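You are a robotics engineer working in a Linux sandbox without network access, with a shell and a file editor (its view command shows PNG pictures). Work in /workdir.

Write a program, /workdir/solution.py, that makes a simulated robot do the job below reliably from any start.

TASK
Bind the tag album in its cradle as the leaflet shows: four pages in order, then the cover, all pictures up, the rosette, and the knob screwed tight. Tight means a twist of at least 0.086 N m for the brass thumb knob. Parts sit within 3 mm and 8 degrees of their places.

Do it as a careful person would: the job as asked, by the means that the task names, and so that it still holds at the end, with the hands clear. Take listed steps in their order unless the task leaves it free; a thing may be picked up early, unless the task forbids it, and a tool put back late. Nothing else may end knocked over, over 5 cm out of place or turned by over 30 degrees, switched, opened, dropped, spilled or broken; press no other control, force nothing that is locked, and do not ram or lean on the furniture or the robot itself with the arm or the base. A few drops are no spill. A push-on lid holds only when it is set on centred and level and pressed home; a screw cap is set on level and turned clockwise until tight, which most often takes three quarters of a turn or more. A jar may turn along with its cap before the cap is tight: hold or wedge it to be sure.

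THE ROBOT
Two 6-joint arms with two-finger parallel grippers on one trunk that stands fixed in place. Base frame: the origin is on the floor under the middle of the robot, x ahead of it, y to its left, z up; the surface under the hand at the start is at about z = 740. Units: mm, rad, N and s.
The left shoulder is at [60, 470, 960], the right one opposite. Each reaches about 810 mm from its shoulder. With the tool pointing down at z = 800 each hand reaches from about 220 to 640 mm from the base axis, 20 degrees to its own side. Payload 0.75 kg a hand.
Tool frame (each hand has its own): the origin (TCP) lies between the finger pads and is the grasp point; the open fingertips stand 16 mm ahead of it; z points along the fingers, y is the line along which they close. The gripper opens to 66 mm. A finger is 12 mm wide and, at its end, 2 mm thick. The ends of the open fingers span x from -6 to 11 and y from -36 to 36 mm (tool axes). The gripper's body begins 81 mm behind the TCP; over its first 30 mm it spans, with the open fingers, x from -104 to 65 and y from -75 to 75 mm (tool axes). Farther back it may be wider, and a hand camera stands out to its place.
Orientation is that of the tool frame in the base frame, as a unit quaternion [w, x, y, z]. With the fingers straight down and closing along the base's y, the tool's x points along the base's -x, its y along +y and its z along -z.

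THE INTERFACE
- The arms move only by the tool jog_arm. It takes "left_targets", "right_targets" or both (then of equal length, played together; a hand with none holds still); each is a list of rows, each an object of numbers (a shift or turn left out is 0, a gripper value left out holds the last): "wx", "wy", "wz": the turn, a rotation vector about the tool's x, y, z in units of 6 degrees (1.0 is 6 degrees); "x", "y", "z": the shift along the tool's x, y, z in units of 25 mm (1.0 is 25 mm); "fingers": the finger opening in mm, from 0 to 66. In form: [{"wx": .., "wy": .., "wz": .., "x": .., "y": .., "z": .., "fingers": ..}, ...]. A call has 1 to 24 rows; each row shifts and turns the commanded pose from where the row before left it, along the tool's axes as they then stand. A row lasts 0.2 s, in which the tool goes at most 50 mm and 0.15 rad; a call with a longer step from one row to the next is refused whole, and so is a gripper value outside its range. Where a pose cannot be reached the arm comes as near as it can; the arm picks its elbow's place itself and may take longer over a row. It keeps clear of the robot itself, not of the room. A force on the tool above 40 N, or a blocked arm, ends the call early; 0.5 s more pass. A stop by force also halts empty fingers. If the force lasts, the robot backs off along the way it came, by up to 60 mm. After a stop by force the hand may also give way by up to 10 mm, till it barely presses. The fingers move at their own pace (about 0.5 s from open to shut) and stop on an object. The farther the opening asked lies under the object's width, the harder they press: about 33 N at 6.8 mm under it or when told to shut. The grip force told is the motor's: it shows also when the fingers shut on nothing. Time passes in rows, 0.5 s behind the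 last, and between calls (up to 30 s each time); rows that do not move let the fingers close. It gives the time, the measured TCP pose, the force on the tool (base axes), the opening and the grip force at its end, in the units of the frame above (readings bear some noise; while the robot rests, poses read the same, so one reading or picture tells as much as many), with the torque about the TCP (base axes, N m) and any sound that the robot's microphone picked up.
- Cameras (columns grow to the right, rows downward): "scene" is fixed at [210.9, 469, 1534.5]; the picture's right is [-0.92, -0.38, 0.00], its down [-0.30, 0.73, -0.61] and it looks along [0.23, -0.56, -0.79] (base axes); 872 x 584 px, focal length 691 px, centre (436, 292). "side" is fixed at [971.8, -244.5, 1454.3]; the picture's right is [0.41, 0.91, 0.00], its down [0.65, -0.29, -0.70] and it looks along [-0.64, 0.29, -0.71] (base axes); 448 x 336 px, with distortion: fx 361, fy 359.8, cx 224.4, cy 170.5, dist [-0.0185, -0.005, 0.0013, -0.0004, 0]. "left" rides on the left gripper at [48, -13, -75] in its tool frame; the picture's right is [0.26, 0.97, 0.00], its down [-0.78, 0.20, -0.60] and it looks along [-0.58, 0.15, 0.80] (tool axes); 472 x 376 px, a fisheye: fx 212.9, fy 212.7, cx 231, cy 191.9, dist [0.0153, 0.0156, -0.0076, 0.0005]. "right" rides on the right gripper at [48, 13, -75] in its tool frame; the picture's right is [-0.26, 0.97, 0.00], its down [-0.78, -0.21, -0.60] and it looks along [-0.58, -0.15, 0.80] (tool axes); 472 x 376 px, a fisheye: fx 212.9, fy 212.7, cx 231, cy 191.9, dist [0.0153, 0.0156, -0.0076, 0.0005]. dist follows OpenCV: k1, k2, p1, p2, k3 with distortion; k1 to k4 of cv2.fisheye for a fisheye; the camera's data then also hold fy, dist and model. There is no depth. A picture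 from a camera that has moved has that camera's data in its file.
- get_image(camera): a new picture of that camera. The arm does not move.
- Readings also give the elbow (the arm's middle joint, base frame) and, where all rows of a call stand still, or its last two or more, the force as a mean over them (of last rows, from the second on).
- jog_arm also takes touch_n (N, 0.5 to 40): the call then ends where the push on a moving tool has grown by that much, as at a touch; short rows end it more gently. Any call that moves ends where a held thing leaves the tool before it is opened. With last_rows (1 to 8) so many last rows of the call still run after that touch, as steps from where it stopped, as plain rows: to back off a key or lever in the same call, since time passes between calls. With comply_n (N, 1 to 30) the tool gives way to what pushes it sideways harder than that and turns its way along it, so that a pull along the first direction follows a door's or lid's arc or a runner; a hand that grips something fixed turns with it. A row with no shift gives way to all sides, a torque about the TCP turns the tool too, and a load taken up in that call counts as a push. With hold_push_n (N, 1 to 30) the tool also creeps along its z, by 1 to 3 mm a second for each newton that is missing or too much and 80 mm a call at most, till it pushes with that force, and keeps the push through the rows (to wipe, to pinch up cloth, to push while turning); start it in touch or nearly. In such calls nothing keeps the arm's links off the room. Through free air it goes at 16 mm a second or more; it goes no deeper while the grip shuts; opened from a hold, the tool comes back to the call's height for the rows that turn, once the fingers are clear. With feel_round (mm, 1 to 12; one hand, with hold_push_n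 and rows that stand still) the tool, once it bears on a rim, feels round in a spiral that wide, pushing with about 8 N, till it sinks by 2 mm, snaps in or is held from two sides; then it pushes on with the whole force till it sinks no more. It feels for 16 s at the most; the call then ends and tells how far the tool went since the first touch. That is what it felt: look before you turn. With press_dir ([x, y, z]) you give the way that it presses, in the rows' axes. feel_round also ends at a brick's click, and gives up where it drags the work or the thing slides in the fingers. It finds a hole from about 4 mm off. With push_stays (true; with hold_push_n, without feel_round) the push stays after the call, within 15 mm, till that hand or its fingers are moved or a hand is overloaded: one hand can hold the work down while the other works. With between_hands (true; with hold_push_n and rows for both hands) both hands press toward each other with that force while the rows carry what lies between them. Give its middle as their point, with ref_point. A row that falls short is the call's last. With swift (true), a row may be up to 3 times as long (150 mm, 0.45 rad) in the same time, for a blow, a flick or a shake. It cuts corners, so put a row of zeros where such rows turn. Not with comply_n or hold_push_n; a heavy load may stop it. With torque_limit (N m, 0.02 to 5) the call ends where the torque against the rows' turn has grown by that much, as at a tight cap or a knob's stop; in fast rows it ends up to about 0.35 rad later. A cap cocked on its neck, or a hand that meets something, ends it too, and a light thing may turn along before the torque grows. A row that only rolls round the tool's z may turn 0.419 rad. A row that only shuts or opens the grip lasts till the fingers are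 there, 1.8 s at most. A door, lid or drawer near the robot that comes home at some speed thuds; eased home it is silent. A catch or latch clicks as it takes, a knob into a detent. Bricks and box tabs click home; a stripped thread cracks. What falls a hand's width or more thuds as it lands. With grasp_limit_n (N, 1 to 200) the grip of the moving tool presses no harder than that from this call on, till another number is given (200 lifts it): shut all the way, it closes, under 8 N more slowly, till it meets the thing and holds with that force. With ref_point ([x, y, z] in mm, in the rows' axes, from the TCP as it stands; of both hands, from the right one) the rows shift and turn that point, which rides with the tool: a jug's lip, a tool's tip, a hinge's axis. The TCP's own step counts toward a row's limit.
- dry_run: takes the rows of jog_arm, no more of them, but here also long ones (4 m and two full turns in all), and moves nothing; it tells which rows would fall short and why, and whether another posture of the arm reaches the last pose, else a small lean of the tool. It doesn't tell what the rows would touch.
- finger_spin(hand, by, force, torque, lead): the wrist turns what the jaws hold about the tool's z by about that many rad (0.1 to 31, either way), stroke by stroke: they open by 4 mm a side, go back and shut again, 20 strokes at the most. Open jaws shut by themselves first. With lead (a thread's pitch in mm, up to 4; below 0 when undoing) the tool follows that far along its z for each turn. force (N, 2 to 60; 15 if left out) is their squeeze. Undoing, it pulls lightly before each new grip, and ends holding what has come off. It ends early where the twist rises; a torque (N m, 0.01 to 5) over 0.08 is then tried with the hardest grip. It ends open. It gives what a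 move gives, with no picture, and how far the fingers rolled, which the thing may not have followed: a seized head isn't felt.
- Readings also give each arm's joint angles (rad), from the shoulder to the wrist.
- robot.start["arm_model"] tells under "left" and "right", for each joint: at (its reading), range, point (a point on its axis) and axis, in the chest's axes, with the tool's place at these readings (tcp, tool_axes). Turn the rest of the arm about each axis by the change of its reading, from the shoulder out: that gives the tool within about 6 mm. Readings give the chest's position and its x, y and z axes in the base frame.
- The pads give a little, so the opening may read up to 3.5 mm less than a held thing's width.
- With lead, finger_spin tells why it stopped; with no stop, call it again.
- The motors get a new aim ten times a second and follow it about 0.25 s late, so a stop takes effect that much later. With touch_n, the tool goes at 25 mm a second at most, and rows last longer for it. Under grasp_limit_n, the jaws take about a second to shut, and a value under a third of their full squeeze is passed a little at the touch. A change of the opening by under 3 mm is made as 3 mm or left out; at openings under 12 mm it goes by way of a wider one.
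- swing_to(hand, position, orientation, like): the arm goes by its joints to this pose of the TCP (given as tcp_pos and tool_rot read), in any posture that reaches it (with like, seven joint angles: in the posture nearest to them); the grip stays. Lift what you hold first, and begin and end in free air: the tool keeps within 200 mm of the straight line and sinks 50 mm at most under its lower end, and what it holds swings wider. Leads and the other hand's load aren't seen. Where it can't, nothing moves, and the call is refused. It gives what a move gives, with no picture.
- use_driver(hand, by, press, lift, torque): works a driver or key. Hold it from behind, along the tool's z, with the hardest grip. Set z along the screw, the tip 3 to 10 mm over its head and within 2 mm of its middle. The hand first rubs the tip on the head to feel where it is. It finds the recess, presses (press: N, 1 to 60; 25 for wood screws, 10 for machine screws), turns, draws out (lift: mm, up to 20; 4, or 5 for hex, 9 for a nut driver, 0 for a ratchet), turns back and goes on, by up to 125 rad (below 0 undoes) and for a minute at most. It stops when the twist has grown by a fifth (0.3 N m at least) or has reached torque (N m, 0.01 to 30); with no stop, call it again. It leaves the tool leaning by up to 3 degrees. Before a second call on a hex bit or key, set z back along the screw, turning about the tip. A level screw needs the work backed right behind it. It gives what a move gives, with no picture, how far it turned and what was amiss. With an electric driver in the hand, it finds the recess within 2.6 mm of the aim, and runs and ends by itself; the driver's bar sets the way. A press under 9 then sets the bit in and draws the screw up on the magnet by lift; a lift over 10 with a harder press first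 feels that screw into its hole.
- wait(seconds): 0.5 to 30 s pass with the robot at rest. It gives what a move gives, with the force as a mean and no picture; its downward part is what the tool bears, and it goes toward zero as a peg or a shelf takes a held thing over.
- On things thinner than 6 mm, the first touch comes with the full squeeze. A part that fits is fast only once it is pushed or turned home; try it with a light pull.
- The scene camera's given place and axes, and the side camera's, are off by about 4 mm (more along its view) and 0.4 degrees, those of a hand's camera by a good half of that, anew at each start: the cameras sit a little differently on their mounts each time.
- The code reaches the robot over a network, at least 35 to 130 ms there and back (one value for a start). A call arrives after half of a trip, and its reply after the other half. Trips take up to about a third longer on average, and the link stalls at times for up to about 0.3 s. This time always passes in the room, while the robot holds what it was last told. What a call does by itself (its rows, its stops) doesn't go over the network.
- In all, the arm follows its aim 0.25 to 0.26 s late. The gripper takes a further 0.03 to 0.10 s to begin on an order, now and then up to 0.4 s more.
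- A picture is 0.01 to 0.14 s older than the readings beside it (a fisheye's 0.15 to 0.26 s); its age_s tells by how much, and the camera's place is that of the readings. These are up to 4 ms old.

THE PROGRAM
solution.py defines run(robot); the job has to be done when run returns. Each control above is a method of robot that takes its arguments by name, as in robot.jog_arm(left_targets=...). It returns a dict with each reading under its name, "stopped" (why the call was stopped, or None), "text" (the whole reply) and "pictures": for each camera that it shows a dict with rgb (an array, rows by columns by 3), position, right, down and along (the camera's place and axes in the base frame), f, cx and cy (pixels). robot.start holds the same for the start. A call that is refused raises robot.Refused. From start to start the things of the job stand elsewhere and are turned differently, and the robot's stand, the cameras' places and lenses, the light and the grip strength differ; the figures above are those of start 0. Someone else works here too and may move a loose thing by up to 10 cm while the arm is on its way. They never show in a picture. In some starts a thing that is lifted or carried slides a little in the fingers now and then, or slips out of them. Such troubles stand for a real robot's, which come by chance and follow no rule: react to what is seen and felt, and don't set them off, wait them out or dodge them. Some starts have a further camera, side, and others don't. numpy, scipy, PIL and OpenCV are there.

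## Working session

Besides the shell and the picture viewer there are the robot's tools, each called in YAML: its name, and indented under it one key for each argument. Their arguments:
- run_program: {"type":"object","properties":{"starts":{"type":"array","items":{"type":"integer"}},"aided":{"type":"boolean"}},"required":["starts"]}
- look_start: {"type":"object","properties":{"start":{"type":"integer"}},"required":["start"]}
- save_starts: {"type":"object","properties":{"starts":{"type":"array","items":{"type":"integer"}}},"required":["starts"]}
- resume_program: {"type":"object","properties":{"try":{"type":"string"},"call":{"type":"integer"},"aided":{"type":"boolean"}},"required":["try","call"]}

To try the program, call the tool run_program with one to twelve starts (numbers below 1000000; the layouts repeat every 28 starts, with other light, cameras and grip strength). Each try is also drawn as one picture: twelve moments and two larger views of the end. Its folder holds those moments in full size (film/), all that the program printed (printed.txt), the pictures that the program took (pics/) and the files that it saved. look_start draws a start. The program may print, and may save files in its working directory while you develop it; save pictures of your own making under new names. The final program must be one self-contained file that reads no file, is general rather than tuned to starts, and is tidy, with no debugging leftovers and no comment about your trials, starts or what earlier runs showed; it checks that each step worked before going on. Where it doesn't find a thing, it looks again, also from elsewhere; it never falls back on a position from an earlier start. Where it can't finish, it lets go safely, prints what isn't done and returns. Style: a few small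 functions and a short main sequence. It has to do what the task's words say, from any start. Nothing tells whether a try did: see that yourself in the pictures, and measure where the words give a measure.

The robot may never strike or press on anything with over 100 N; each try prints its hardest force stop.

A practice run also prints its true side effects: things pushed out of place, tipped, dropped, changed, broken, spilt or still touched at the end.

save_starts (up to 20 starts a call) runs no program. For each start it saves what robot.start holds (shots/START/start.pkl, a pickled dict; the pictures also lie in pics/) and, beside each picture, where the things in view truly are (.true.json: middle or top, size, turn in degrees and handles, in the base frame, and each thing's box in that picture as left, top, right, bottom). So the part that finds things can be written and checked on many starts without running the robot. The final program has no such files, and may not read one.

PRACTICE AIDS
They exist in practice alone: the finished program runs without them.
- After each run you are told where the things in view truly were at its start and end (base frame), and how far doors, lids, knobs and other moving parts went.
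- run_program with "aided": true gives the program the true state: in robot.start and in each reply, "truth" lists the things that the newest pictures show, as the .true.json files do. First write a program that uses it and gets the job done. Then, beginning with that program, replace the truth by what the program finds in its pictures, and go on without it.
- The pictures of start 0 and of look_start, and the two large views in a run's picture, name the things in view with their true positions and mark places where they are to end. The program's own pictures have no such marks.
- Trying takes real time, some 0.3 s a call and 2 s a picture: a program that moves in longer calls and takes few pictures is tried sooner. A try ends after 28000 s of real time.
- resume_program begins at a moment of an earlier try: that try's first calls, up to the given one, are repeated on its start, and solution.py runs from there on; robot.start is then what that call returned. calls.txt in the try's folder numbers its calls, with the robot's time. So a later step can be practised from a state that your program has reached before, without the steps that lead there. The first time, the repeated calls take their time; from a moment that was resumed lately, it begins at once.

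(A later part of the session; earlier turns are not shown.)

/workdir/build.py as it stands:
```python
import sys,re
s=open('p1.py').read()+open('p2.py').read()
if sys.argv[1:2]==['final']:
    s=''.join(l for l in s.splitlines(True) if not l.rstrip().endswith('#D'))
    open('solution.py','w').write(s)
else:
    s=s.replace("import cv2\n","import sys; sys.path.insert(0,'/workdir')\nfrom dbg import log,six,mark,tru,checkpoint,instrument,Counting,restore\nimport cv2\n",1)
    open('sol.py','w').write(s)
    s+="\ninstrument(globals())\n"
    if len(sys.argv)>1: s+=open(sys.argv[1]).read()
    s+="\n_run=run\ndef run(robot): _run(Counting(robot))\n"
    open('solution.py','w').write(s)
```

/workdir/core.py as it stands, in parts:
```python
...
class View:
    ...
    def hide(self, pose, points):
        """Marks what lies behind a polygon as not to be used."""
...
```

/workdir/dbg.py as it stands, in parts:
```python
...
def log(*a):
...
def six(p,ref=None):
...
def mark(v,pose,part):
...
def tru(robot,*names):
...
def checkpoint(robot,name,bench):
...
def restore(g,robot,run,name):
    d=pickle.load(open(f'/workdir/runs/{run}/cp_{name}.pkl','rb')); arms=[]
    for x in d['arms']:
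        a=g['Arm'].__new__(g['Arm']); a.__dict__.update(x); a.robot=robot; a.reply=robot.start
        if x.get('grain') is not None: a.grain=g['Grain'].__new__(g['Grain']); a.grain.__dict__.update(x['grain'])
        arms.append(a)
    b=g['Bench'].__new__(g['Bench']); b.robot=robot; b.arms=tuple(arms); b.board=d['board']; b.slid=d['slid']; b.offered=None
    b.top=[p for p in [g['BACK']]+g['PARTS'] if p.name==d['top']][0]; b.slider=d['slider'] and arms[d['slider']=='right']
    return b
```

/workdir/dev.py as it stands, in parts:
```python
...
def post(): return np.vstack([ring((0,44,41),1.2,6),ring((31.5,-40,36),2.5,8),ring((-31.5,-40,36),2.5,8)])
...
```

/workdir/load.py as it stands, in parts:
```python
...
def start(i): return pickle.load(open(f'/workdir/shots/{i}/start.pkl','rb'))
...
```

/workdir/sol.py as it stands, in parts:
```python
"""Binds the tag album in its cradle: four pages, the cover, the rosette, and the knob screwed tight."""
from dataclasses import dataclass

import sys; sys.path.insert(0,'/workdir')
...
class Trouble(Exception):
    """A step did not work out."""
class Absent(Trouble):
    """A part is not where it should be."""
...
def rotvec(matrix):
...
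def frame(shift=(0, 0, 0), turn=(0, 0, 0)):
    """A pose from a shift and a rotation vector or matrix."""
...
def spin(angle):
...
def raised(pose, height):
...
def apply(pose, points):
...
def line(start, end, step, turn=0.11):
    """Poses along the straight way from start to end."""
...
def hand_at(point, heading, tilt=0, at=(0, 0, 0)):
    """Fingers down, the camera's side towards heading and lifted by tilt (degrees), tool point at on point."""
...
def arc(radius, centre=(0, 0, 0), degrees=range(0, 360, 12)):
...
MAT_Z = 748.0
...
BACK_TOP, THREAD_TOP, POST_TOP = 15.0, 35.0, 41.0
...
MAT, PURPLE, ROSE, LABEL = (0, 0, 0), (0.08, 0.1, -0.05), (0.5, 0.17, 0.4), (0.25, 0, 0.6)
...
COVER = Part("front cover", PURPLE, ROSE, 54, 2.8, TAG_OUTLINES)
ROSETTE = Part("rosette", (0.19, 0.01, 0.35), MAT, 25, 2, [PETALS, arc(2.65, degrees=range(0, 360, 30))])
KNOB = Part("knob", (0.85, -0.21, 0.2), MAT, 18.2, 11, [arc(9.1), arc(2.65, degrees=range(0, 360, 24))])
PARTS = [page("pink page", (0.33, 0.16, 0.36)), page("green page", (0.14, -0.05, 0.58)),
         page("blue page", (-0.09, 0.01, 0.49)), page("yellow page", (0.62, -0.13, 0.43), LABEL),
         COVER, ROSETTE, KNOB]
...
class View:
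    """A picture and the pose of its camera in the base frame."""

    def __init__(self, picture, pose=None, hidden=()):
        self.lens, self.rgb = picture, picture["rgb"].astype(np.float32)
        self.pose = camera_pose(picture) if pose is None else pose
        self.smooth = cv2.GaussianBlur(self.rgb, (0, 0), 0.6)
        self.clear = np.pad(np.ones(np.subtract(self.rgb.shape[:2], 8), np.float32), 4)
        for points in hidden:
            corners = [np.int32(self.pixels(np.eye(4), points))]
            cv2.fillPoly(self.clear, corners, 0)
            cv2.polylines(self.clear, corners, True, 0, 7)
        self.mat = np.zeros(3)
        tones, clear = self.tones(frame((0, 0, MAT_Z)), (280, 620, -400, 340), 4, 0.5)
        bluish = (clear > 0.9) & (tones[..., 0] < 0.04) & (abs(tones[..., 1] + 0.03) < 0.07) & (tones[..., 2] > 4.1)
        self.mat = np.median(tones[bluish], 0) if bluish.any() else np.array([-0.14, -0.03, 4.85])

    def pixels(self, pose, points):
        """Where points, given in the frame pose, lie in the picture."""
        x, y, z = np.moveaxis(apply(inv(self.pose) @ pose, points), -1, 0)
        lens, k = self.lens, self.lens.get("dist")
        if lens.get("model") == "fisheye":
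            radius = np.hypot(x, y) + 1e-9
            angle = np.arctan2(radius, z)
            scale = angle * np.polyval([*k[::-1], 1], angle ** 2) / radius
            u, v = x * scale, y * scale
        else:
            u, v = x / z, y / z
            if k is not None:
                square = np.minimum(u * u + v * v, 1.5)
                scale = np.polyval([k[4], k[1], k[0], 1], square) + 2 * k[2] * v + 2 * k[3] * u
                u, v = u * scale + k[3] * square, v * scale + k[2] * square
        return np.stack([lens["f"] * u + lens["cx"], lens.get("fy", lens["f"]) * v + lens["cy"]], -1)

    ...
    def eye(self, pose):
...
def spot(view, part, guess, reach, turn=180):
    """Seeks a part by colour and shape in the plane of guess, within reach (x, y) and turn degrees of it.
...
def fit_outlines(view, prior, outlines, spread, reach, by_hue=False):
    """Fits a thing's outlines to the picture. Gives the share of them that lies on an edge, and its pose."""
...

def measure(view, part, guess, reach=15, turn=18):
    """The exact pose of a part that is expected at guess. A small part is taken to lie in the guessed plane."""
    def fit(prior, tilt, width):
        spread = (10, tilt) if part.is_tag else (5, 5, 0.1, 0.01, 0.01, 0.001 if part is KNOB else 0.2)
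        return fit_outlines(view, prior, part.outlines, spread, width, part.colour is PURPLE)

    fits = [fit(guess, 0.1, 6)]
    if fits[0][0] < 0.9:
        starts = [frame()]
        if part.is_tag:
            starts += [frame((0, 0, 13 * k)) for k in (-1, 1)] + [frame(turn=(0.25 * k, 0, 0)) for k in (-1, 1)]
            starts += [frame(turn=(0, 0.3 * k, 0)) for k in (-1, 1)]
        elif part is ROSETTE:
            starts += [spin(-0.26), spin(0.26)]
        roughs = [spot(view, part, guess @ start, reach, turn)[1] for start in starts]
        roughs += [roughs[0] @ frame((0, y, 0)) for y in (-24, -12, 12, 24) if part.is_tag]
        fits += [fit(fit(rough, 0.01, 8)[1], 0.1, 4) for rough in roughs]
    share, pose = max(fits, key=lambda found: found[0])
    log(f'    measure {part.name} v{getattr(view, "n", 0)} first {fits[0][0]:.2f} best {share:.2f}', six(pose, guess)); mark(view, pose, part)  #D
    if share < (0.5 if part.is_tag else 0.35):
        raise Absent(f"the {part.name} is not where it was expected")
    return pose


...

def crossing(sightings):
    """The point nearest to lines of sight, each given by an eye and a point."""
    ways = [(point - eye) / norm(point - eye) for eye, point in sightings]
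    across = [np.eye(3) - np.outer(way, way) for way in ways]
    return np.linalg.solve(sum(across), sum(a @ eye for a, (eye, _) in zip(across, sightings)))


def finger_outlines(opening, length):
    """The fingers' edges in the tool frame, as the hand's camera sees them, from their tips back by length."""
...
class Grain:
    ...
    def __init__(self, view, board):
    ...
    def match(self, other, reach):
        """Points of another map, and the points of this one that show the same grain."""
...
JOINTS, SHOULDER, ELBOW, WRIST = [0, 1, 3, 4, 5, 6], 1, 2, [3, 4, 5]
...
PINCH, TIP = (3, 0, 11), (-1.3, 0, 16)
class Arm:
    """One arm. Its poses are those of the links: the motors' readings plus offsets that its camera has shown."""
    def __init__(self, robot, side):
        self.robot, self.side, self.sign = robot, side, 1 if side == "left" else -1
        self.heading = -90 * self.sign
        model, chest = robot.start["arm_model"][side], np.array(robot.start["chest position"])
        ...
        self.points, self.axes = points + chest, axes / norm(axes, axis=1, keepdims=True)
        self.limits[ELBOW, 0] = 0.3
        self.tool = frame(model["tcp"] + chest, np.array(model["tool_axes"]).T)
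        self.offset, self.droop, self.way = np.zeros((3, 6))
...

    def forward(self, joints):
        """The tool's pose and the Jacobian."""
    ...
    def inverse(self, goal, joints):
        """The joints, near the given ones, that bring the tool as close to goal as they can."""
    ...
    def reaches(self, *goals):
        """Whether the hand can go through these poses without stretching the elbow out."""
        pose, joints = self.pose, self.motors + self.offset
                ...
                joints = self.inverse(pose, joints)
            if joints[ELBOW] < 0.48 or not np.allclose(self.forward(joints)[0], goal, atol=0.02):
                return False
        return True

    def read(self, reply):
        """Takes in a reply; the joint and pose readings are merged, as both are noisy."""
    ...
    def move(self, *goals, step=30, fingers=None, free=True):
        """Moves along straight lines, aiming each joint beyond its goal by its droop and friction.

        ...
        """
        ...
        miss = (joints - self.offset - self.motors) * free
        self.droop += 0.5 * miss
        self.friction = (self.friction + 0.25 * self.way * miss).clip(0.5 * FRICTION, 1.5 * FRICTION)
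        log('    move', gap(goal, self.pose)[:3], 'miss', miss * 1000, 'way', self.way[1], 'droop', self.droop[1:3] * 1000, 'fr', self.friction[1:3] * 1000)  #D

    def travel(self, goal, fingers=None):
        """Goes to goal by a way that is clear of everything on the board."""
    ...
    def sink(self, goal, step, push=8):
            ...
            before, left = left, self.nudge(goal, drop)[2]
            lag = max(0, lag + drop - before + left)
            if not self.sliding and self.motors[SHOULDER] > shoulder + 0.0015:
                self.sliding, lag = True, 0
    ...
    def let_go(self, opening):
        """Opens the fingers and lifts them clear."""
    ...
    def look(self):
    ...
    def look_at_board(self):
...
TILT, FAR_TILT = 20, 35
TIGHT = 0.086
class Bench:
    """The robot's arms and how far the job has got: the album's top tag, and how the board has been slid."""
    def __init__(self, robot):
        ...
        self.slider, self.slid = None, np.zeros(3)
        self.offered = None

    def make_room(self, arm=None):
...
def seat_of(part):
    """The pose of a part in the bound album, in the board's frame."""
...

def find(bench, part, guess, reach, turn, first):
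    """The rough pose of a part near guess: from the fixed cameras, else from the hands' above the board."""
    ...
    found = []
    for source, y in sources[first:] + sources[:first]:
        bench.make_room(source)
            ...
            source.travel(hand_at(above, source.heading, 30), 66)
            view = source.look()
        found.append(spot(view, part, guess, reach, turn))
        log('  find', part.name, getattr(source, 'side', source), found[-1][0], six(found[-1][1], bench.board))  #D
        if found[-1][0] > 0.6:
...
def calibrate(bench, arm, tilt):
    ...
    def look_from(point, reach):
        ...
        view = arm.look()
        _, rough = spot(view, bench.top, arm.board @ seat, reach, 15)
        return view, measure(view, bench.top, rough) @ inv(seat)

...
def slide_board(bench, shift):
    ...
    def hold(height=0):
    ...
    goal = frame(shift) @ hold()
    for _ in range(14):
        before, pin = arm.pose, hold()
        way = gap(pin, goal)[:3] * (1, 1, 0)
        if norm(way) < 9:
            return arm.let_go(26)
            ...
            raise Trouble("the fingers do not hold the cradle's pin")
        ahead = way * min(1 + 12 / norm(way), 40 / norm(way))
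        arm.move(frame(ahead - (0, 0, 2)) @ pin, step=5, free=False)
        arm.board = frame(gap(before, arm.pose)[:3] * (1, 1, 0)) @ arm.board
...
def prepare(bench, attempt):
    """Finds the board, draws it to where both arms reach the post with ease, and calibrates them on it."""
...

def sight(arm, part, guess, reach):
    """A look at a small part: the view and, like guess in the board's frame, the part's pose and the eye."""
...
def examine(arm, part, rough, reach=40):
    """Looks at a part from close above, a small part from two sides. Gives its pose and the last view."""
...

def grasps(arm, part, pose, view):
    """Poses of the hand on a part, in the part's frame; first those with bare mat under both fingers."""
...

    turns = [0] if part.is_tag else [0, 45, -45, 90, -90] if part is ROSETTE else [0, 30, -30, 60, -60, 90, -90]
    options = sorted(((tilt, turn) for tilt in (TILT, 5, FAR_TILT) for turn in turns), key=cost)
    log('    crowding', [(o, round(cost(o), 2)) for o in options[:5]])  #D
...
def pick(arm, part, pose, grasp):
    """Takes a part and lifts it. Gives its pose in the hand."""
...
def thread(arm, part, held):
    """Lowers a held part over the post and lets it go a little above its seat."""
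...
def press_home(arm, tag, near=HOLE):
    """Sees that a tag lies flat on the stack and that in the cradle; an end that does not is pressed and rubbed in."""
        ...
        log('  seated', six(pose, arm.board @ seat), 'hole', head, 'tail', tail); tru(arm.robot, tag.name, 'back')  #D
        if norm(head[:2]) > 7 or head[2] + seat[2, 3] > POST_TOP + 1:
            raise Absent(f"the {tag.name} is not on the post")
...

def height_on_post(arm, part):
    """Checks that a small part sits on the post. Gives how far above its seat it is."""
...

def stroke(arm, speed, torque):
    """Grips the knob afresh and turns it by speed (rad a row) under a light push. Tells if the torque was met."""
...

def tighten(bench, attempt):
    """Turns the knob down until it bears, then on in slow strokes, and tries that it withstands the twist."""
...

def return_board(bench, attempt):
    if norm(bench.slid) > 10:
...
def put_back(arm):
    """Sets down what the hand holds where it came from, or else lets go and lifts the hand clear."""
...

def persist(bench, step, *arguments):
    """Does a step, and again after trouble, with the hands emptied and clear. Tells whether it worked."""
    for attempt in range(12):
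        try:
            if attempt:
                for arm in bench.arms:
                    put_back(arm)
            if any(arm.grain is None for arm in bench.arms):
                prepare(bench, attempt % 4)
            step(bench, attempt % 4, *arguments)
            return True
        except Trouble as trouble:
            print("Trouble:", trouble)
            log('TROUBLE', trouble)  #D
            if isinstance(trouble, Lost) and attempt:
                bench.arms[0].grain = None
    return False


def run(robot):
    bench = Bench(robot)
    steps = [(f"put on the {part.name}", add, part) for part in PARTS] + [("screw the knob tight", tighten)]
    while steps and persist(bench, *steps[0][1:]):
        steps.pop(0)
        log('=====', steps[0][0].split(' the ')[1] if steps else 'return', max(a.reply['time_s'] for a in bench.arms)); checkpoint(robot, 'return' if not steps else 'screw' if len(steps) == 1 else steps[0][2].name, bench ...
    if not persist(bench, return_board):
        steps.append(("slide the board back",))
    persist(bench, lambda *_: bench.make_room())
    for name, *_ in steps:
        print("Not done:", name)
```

```bash
cd /workdir && cp p1.py p1_023.py && cp p2.py p2_023.py && python3 - <<'E'
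def rep(a,b):
    global s
    assert s.count(a)==1,(s.count(a),a)
    s=s.replace(a,b)
def between(a,b,new):
    global s
    i=s.index(a); j=s.index(b,i); s=s[:i]+new+s[j:]
s=open('p1.py').read()
between("def measure(","def crossing(",'''def measure(view, part, guess, reach=15, turn=18, least=None):
    """The exact pose of a part that is expected at guess. A small part is taken to lie in the guessed plane.

    At least that share of its outlines has to show.
    """
    def fit(prior, tilt, width):
        spread = (10, tilt) if part.is_tag else (5, 5, 0.1, 0.01, 0.01, 0.001 if part is KNOB else 0.2)
        return fit_outlines(view, prior, part.outlines, spread, width, part.colour is PURPLE)

    def improve(best, roughs):
        for rough in roughs:
            if best[0] > 0.9:
                break
            best = max(best, fit(fit(rough, 0.01, 8)[1], 0.1, 4), key=lambda found: found[0])
        return best

    leans, shifts, turns = [frame()], [], [frame()]
    if part.is_tag:
        leans += [frame(k * move[:3], k * move[3:]) for move in np.diag([0, 0, 13, 0.25, 0.3, 0])[2:5] for k in (1, -1)]
        shifts += [frame((0, y, 0)) for y in (-12, 12, -24, 24)] + leans[1:]
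        turns += [spin(np.pi)] * (turn > 90)
    elif part is ROSETTE:
        shifts = turns = [frame(), spin(-0.26), spin(0.26)]
    best = fit(guess, 0.1, 6)
    first = best[0]  #D
    best = improve(best, (guess @ shift for shift in shifts if not part.is_tag))
    spotted = (spot(view, part, guess @ lean, reach, turn)[1] for lean in leans)
    best = improve(best, (rough @ other for rough in spotted for other in turns))
    for _ in range(2):
        best = improve(best, [best[1] @ other @ shift for other in turns for shift in shifts])
    log(f'    measure {part.name} v{getattr(view, "n", 0)} first {first:.2f} best {best[0]:.2f}', six(best[1], guess)); mark(view, best[1], part)  #D
    if best[0] < (least or (0.55 if part.is_tag else 0.35)):
        raise Absent(f"the {part.name} is not where it was expected")
    return best[1]


def recognise(view, tag, pose):
    """Gives pose back if what lies there has this tag's colours, and not rather those of another that can show."""
    tags = [part for part in PARTS[max(0, PARTS.index(tag) - 1):] if part.is_tag]
    scores = {other: spot(view, other, pose, 2, 0)[0] for other in tags}
    log('    recognise', tag.name, np.array(list(scores.values())) * 10)  #D
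    if scores[tag] < max(0.25, max(scores.values()) - 0.02):
        raise Absent(f"that is not the {tag.name}")
    return pose


''')
rep('''    def __init__(self, picture, pose=None, hidden=()):''','''    def __init__(self, picture, pose=None, hidden=()):''')
rep('''        for points in hidden:
            corners = [np.int32(self.pixels(np.eye(4), points))]
            cv2.fillPoly(self.clear, corners, 0)
            cv2.polylines(self.clear, corners, True, 0, 7)
''','''        self.hide(hidden)
''')
rep('''    def pixels(self, pose, points):''','''    def hide(self, polygons):
        for points in polygons:
            corners = [np.int32(self.pixels(np.eye(4), points))]
            cv2.fillPoly(self.clear, corners, 0)
            cv2.polylines(self.clear, corners, True, 0, 7)

    def pixels(self, pose, points):''')
open('p1.py','w').write(s)
E
python3 build.py; cat > t28.py <<'E'
import re,glob,pickle,dbg,time,sys
from multiprocessing import Pool
dbg.S['quiet']=1
import sol
from sol import *
cv2.setNumThreads(1)
N={p.name:p for p in PARTS}; jobs=[]
for f in sorted(glob.glob('runs/019_*/log.txt')+glob.glob('runs/02[013]_*/log.txt')):
    L=[l for l in open(f).read().split('\n') if not l.startswith(('    move','    grain','    recog','    crowd'))]
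    for a,b,c in zip(L,L[1:],L[2:]):
        m=re.match(r'    measure (.*) v(\d+) first (\S+) best (\S+)',b)
        if m and (a.startswith('  find') or a.startswith('    measure') and c.startswith('    measure') and 'grip' not in a) and m[1] in N and N[m[1]].is_tag: jobs.append((f[:-8],int(m[2]),m[1],float(m[4])))
def go(j):
    d=pickle.load(open(f'{j[0]}/v{j[1]:03d}.pkl','rb')); v=View(d['pic'],d['pose'],[apply(d['tool'],p) for p,_ in finger_outlines(d['opening'],80)]); p=N[j[2]]
    if d['opening']<60 or d['tool'][2,3]<MAT_Z+60: return None
    o=[]; sol.log=lambda *a:o.append(a); t=time.time()
    try: P=measure(v,p,frame(d['tool'][:3,3]*(1,1,0)+(5,-5,MAT_Z+12)),40,180,0.01)
    except Trouble: return None
    return j,float(o[0][0].split()[-1]),six(P,frame((0,0,MAT_Z))),time.time()-t
R=[r for r in Pool(6).map(go,jobs) if r]
print(len(R),'time',np.percentile([r[3] for r in R],[50,90,100]))
for j,s,p,t in R:
    if s<0.95 or j[3]<0.95: print(j[0][5:],j[1],j[2],'old',j[3],'new',s,p[2:])
E
nproc; time python3 t28.py
```

```text
2
153 time [0.4 4.5 6.7]
019_start10 47 yellow page old 0.58 new 1.0 [27.6  3.5  0.2  0.7]
019_start11 71 green page old 0.69 new 0.96 [24.8  5.5 -6.4 14.8]
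019_start11 75 green page old 0.66 new 0.98 [24.6  5.9 -5.1 14.8]
019_start11 78 green page old 0.69 new 0.99 [24.9  5.6 -5.9 14.8]
019_start17 52 front cover old 0.39 new 0.99 [28.9  1.8  0.3 -0.1]
019_start17 56 front cover old 0.38 new 0.99 [28.9  1.7  0.5  0. ]
019_start17 59 front cover old 0.38 new 0.99 [28.9  1.7  0.6 -0. ]
019_start17 61 front cover old 0.49 new 0.97 [29.   1.8  0.  -0.1]
019_start17 62 front cover old 0.93 new 0.93 [29.6  2.2  0.3  0.4]
020_start0 27 blue page old 0.47 new 1.0 [13.1 -0.2 -0.3 -2.6]
020_start0 39 yellow page old 1.0 new 0.93 [14.5 -0.1 -0.3 -2.8]
021_start17 11 pink page old 0.59 new 0.89 [33.7  8.7 20.8 -5.1]
021_start17 20 pink page old 0.62 new 0.96 [24.3  7.7  0.1  2.4]
021_start17 22 pink page old 0.66 new 0.96 [24.2  7.6 -0.8  2.3]
021_start17 27 pink page old 0.62 new 0.9 [16.8 -0.6  2.4  2.2]
021_start17 31 pink page old 0.58 new 0.89 [18.1 -0.1  3.1  3.3]
023_start13 18 green page old 0.66 new 0.67 [-22.1  -1.6  -2.2  -0.2]
023_start13 24 green page old 0.6 new 0.61 [ -13.7  -25.4    0.8 -178. ]
023_start13 25 green page old 0.57 new 0.59 [ 31.6 -59.3   0.1 169.6]
023_start13 29 green page old 0.69 new 1.0 [11.4  0.2  0.3 -0.1]
023_start13 34 green page old 0.0 new 0.43 [ 14.4 -14.1 -19.1 -82.7]
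023_start13 38 green page old 0.35 new 0.77 [62.7  7.3  8.1  4.2]
023_start13 60 green page old 1.0 new 0.4 [ 52.5  -7.1  25.  136.3]
023_start13 64 green page old 1.0 new 0.07 [ 22.1 -12.4   8.3  64.9]
023_start17 76 front cover old 0.1 new 0.15 [ 19.9  -2.3  43.3 166. ]
023_start17 77 front cover old 0.12 new 0.15 [ 26.1 -16.2 -11.1 108.4]
023_start17 79 front cover old 0.47 new 0.28 [ 23.1  17.2 -12.1  58.1]
023_start17 80 front cover old 0.29 new 0.29 [21.2 24.2 11.6  4.8]
023_start9 27 green page old 0.57 new 0.59 [  -3.4   14.7   -0.6 -166.2]
023_start9 28 green page old 0.67 new 0.9 [ 34.9   8.  -19.5   8.9]
023_start9 87 front cover old 0.26 new 0.39 [ 30.4  -6.4   3.9 -51.7]
023_start9 89 front cover old 0.19 new 0.44 [  48.3   16.7  -39.4 -170.3]
023_start9 90 front cover old 0.72 new 0.24 [  12.7   -0.5   -0.  -176.5]
real	0m42.415s
user	1m22.974s
sys	0m0.176s
```

```bash
cd /workdir && python3 - <<'E'
def rep(a,b):
    global s
    assert s.count(a)==1,(s.count(a),a)
    s=s.replace(a,b)
def between(a,b,new):
    global s
    i=s.index(a); j=s.index(b,i); s=s[:i]+new+s[j:]
s=open('p1.py').read()
between("    leans, shifts, turns = [frame()], [], [frame()]","    log(f'    measure",'''    best = fit(guess, 0.1, 6)
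    first = best[0]  #D
    if part.is_tag:
        leans = [frame(k * move[:3], k * move[3:]) for move in np.diag([0, 0, 13, 0.25, 0.3, 0])[2:5] for k in (1, -1)]
        shifts = [frame((0, y, 0), (0, 0, flip)) for y in (0, -12, 12) for flip in [0, np.pi][:1 + (turn > 90)]]
    else:
        leans, shifts = [], [spin(angle) for angle in ((0, -0.26, 0.26) if part is ROSETTE else [0])]
        best = improve(best, [guess @ shift for shift in shifts])
    spotted = (spot(view, part, guess @ lean, reach, turn)[1] for lean in [frame(), *leans])
    best = improve(best, (rough @ shift for rough in spotted for shift in shifts))
    for _ in range(2):
        best = improve(best, [best[1] @ change for change in shifts + leans])
''')
rep('''        for rough in roughs:
            if best[0] > 0.9:
                break
            best = max(best, fit(fit(rough, 0.01, 8)[1], 0.1, 4), key=lambda found: found[0])
        return best
''','''        for rough in roughs if best[0] < 0.9 else ():
            best = max(best, fit(fit(rough, 0.01, 8)[1], 0.1, 4), key=lambda found: found[0])
            if best[0] > 0.95:
                break
        return best
''')
open('p1.py','w').write(s)

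s=open('p2.py').read()
rep("        self.limits[ELBOW, 0] = 0.3\n","        self.limits[ELBOW:-1] = (0.3, 2.9), (-1.4, 1.4), (0.1, 2.15)\n")
rep('''        """Whether the hand can go through these poses without stretching the elbow out."""''','''        """Whether the hand can go through these poses with room to spare in every joint."""''')
rep('''            if joints[ELBOW] < 0.48 or not np.allclose(self.forward(joints)[0], goal, atol=0.02):
''','''            room = abs(self.limits.T + self.offset - joints).min()
            if room < 0.17 or not np.allclose(self.forward(joints)[0], goal, atol=0.02):
''')
rep('''        self.droop += 0.5 * miss
''','''        self.droop = (self.droop + 0.5 * miss).clip(-0.05, 0.05)
''')
rep('''            lag = max(0, lag + drop - before + left)
''','''            lag = max(0, lag + drop - before + left)
''')
rep("        self.offered = None\n","        self.ruled_out = []\n")
rep('''            view = source.look()
        found.append(''','''            view = source.look()
        view.hide(apply(pose, arc(part.width)[0]) for pose in bench.ruled_out)
        found.append(''')
rep('''        _, rough = spot(view, bench.top, arm.board @ seat, reach, 15)
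        return view, measure(view, bench.top, rough) @ inv(seat)''','''        _, rough = spot(view, bench.top, arm.board @ seat, reach, 15)
        return view, measure(view, bench.top, rough, least=0.65) @ inv(seat)''')
rep('''        if norm(way) < 9:''','''        if norm(way) < 8 + count:''')
rep('''    for _ in range(14):
        before, pin''','''    for count in range(16):
        before, pin''')
rep("        ahead = way * min(1 + 12 / norm(way), 40 / norm(way))\n","        ahead = way / norm(way) * min(norm(way) + 14, 40)\n")
between("def sight(","def grasps(",'''def examine(arm, part, rough, attempt, reach=40, least=0.75):
    """Looks at a part from close above, a small part from two sides. Gives its pose and the last view."""
    def look_from(shift):
        aside = 25 * np.array([np.sin(2.4 * attempt), np.sin(1.7 * attempt), 0])
        goals = [hand_at(rough[:3, 3] + shift + aside, arm.heading, tilt) for tilt in (TILT, FAR_TILT)]
        arm.travel(goals[0] if arm.reaches(goals[0]) else goals[1], 66)

    if part.is_tag:
        look_from((0, 0, 70))
        view = arm.look()
        pose = recognise(view, part, measure(view, part, rough, reach, 180, least))
    else:
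        place, sightings = frame(apply(inv(arm.board), rough[:3, 3])), []
        for shift, width in ((20, 0, 75), reach), ((-15, 0, 50), min(reach, 12)):
            look_from(shift)
            view = arm.look_at_board()
            rough = measure(view, part, arm.board @ place, width, least=least)
            place = inv(arm.board) @ rough
            sightings.append((view.eye(arm.board), place[:3, 3]))
        pose = arm.board @ frame(crossing(sightings), rotvec(place[:3, :3]) * (0, 0, 1))
        log('    crossing', crossing(sightings))  #D
    if not -6 < pose[2, 3] - MAT_Z < 60:
        raise Absent(f"the {part.name} is not where it was expected")
    return pose, view


''')
rep('''    turns = [0] if part.is_tag else [0, 45, -45, 90, -90] if part is ROSETTE else [0, 30, -30, 60, -60, 90, -90]
    options = sorted(((tilt, turn) for''','''    turns = [0] if part.is_tag else range(-135, 1, 45) if part is ROSETTE else range(-120, 31, 30)
    options = sorted(((tilt, turn * arm.sign) for''')
rep('''        if norm(head[:2]) > 7 or head[2] + seat[2, 3] > POST_TOP + 1:''','''        if norm(head[:2]) > 7 or head[2] + seat[2, 3] > POST_TOP + 1 or head[2] + tail[2] < -3.6:''')
between("def height_on_post(","def stroke(",'''def check_on_post(arm, part, attempt, height):
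    """Checks that a small part sits on the post, within height of its seat."""
    pose, _ = examine(arm, part, arm.board @ raised(seat_of(part), height / 3), attempt, 6, 0.35)
    off = apply(inv(arm.board @ seat_of(part)), pose[:3, 3])
    log('  on post', off); tru(arm.robot, part.name)  #D
    if norm(off[:2]) > 2.5 or not -5 < off[2] < height:
        raise Absent(f"the {part.name} is not down on the post")


def fetch(bench, part, attempt):
    """Finds a part and takes it with an arm that reaches both it and the post. Gives the arm and its hold."""
    reach = (135, 335) if attempt < 6 else (230, 400)
    rough = find(bench, part, bench.board @ frame((-30, 0, 12)), reach, 180, attempt)
    places = rough[:2, 3], (bench.board @ seat_of(part))[:2, 3]
    for arm in sorted(bench.arms, key=lambda arm: max(norm(place - arm.points[0, :2]) for place in places)):
        bench.make_room(arm)
        bench.ruled_out.append(rough)
        pose, view = examine(arm, part, rough, attempt)
        bench.ruled_out.pop()
        for grasp in grasps(arm, part, pose, view):
            take, give = pose @ grasp, arm.board @ seat_of(part) @ grasp
            if arm.reaches(raised(take, 45), take, raised(give, 45), give):
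                return arm, pick(arm, part, pose, grasp)
    raise Trouble(f"no hand reaches the {part.name}")


''')
between("def tighten(","def return_board(",'''def tighten(arm):
    """Turns the knob down until it bears, then on in slow strokes, and tries that it withstands the twist."""
    if not any(stroke(arm, 0.13, 0.04) for _ in range(20)):
        raise Trouble("the knob turns without bearing")
    for _ in range(3):
        stroke(arm, 0.03, 2 * TIGHT)
    if not stroke(arm, 0.03, 1.3 * TIGHT):
        raise Trouble("the knob does not withstand the twist")
    arm.let_go(28)


def settle(bench, part, attempt):
    """Checks that a part is on the post, and brings it home."""
    arm = bench.arms[0]
    bench.make_room(arm)
    if part.is_tag:
        press_home(arm, part)
        bench.top = part
        return
    check_on_post(arm, part, attempt, 8.5)
    if part is KNOB:
        tighten(arm)
        check_on_post(arm, part, attempt, 3)
        press_home(arm, COVER, (0, 14, 0))


def add(bench, attempt, part):
    """Binds a part into the album. An earlier attempt may have got it onto the post already."""
    if attempt:
        with suppress(Absent):
            return settle(bench, part, attempt)
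    arm, held = fetch(bench, part, attempt)
    thread(arm, part, held)
    settle(bench, part, attempt)


''')
between("def persist(","def run(",'''def persist(bench, step, *arguments):
    """Does a step, and again after trouble, with the hands emptied and clear. Tells whether it worked."""
    for attempt in range(12):
        if attempt % 3 == 0:
            bench.ruled_out.clear()
        try:
            for arm in bench.arms if attempt else ():
                put_back(arm)
            if any(arm.grain is None for arm in bench.arms):
                prepare(bench, attempt)
            step(bench, attempt, *arguments)
            return True
        except Trouble as trouble:
            print("Trouble:", trouble)
            log('TROUBLE', trouble)  #D
            if isinstance(trouble, Lost) and attempt:
                bench.arms[0].grain = None
    return False


''')
rep("    for source, y in sources[first:] + sources[:first]:","    first = attempt % len(sources)\n    for source, y in sources[first:] + sources[:first]:")
rep("def find(bench, part, guess, reach, turn, first):","def find(bench, part, guess, reach, turn, attempt):")
s=s[:s.index("def run(")]+'''def run(robot):
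    bench, parts = Bench(robot), list(PARTS)
    while parts and persist(bench, add, parts[0]):
        parts.pop(0)
        log('=====', parts[0].name if parts else 'return', max(a.reply['time_s'] for a in bench.arms)); checkpoint(robot, parts[0].name if parts else 'return', bench)  #D
    for part in parts:
        print(f"Not done: binding in the {part.name}")
    if not persist(bench, return_board):
        print("Not done: sliding the board back")
    persist(bench, lambda *_: bench.make_room())
'''
open('p2.py','w').write(s)
s=open('p1.py').read().replace("from dataclasses import dataclass\n","from contextlib import suppress\nfrom dataclasses import dataclass\n"); open('p1.py','w').write(s)
s=open('dbg.py').read().replace('b.offered=None','b.ruled_out=[]'); open('dbg.py','w').write(s)
E
python3 build.py; python3 t28.py | grep -v "023_start17\|023_start9 [89]\|019_start17"; cat > t27.py <<'E'
import pickle,glob,dbg,re
dbg.S['quiet']=1
from sol import *
class R: start=pickle.load(open('shots/0/start.pkl','rb'))
A={s:Arm(R,s) for s in('left','right')}
np.set_printoptions(precision=2)
for side,xy in (('left',(300,210)),('left',(285,195)),('left',(315,225)),('left',(400,210)),('left',(515,225)),('right',(325,-170)),('right',(310,-185)),('right',(445,35)),('right',(460,50)),('left',(330,-40)),('left',(330,-140)),('left',(280,60)),('right',(430,64))):
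    a=A[side]; o=[]
    for tilt in (5,20,35):
        g=hand_at((*xy,760),a.heading,tilt,PINCH); j=a.motors
        for p in line(a.pose,g,100,.3): j=a.inverse(p,j)
        o.append((a.reaches(raised(g,45),g),np.round(j[2:],2).tolist()))
    print(side,xy,*o)
E
python3 t27.py
```

```text
154 time [0.5 6.1 7.8]
019_start10 47 yellow page old 0.58 new 1.0 [27.6  3.3  0.1  0.7]
019_start11 71 green page old 0.69 new 0.67 [  20.9    2.7    7.4 -164.9]
019_start11 75 green page old 0.66 new 0.68 [  22.4    8.4    8.2 -164.7]
019_start11 78 green page old 0.69 new 0.99 [24.8  5.6 -5.8 14.8]
020_start0 27 blue page old 0.47 new 1.0 [13.1 -0.2 -0.3 -2.6]
020_start0 39 yellow page old 1.0 new 0.93 [14.5 -0.1 -0.3 -2.8]
021_start17 11 pink page old 0.59 new 0.9 [33.7  8.6 20.7 -5.2]
021_start17 20 pink page old 0.62 new 0.97 [24.4  7.4  0.   2.4]
021_start17 22 pink page old 0.66 new 0.95 [24.1  7.8  0.1  2.3]
021_start17 27 pink page old 0.62 new 0.9 [16.7 -0.4  0.5  2.2]
021_start17 31 pink page old 0.58 new 0.89 [18.1 -0.1  3.1  3.3]
023_start13 18 green page old 0.66 new 0.63 [-21.7   1.7   0.7  -0.3]
023_start13 24 green page old 0.6 new 0.64 [ 32.8   0.9 -45.7  -0.4]
023_start13 25 green page old 0.57 new 0.59 [ -6.7 -30.4   0.7 177.1]
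023_start13 29 green page old 0.69 new 1.0 [11.4  0.2  0.3 -0.1]
023_start13 34 green page old 0.0 new 0.41 [  4.6 -14.2  -4.5 -26.2]
023_start13 38 green page old 0.35 new 0.78 [40.1  7.9 -2.9  3.7]
023_start13 47 green page old 0.81 new 0.12 [ 23.8   0.    0.6 103.6]
023_start13 60 green page old 1.0 new 0.35 [ 38.4  23.1 -21.6 -46.1]
023_start13 64 green page old 1.0 new 0.85 [  70.6  -23.9    8.4 -127.3]
023_start9 27 green page old 0.57 new 0.6 [  -3.2   15.5   -0.4 -166.2]
023_start9 28 green page old 0.67 new 0.9 [ 34.9   7.9 -19.5   9. ]
left (300, 210) (True, [2.15, 0.12, 0.55, 2.25]) (True, [2.29, 0.8, 0.39, 1.5]) (False, [2.36, 1.4, 0.53, 0.78])
left (285, 195) (True, [2.15, 0.11, 0.55, 2.32]) (True, [2.3, 0.81, 0.36, 1.55]) (False, [2.36, 1.4, 0.5, 0.85])
left (315, 225) (True, [2.15, 0.13, 0.55, 2.18]) (True, [2.28, 0.78, 0.42, 1.45]) (False, [2.35, 1.4, 0.55, 0.72])
left (400, 210) (True, [1.83, 0.11, 0.72, 2.1]) (True, [1.95, 0.58, 0.58, 1.59]) (True, [2.03, 1.13, 0.63, 0.99])
left (515, 225) (True, [1.35, 0.1, 0.97, 1.97]) (True, [1.48, 0.45, 0.84, 1.64]) (True, [1.55, 0.84, 0.84, 1.25])
right (325, -170) (True, [1.96, 0.1, 0.64, 2.3]) (True, [2.12, 0.66, 0.44, 1.69]) (False, [2.22, 1.4, 0.51, 0.87])
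right (310, -185) (True, [2.05, 0.11, 0.6, 2.29]) (True, [2.2, 0.72, 0.41, 1.62]) (False, [2.28, 1.4, 0.51, 0.85])
right (445, 35) (False, [0.47, 0.06, 1.33, 2.46]) (False, [0.81, 0.27, 1.01, 2.29]) (True, [1.12, 0.67, 0.71, 1.91])
right (460, 50) (False, [0.47, 0.06, 1.28, 2.46]) (False, [0.52, 0.25, 1.15, 2.33]) (False, [0.94, 0.62, 0.78, 1.99])
left (330, -40) (True, [0.99, 0.05, 1.11, 2.62]) (True, [1.32, 0.28, 0.71, 2.4]) (True, [1.55, 0.86, 0.45, 1.81])
left (330, -140) (False, [0.47, 0.04, 1.25, 2.7]) (False, [0.52, 0.17, 1.09, 2.62]) (True, [1.0, 0.5, 0.62, 2.3])
left (280, 60) (True, [1.68, 0.06, 0.77, 2.58]) (True, [1.89, 0.45, 0.45, 2.18]) (False, [2.04, 1.4, 0.36, 1.19])
right (430, 64) (False, [0.47, 0.05, 1.3, 2.51]) (False, [0.66, 0.25, 1.07, 2.37]) (True, [1.03, 0.63, 0.72, 2.01])
```

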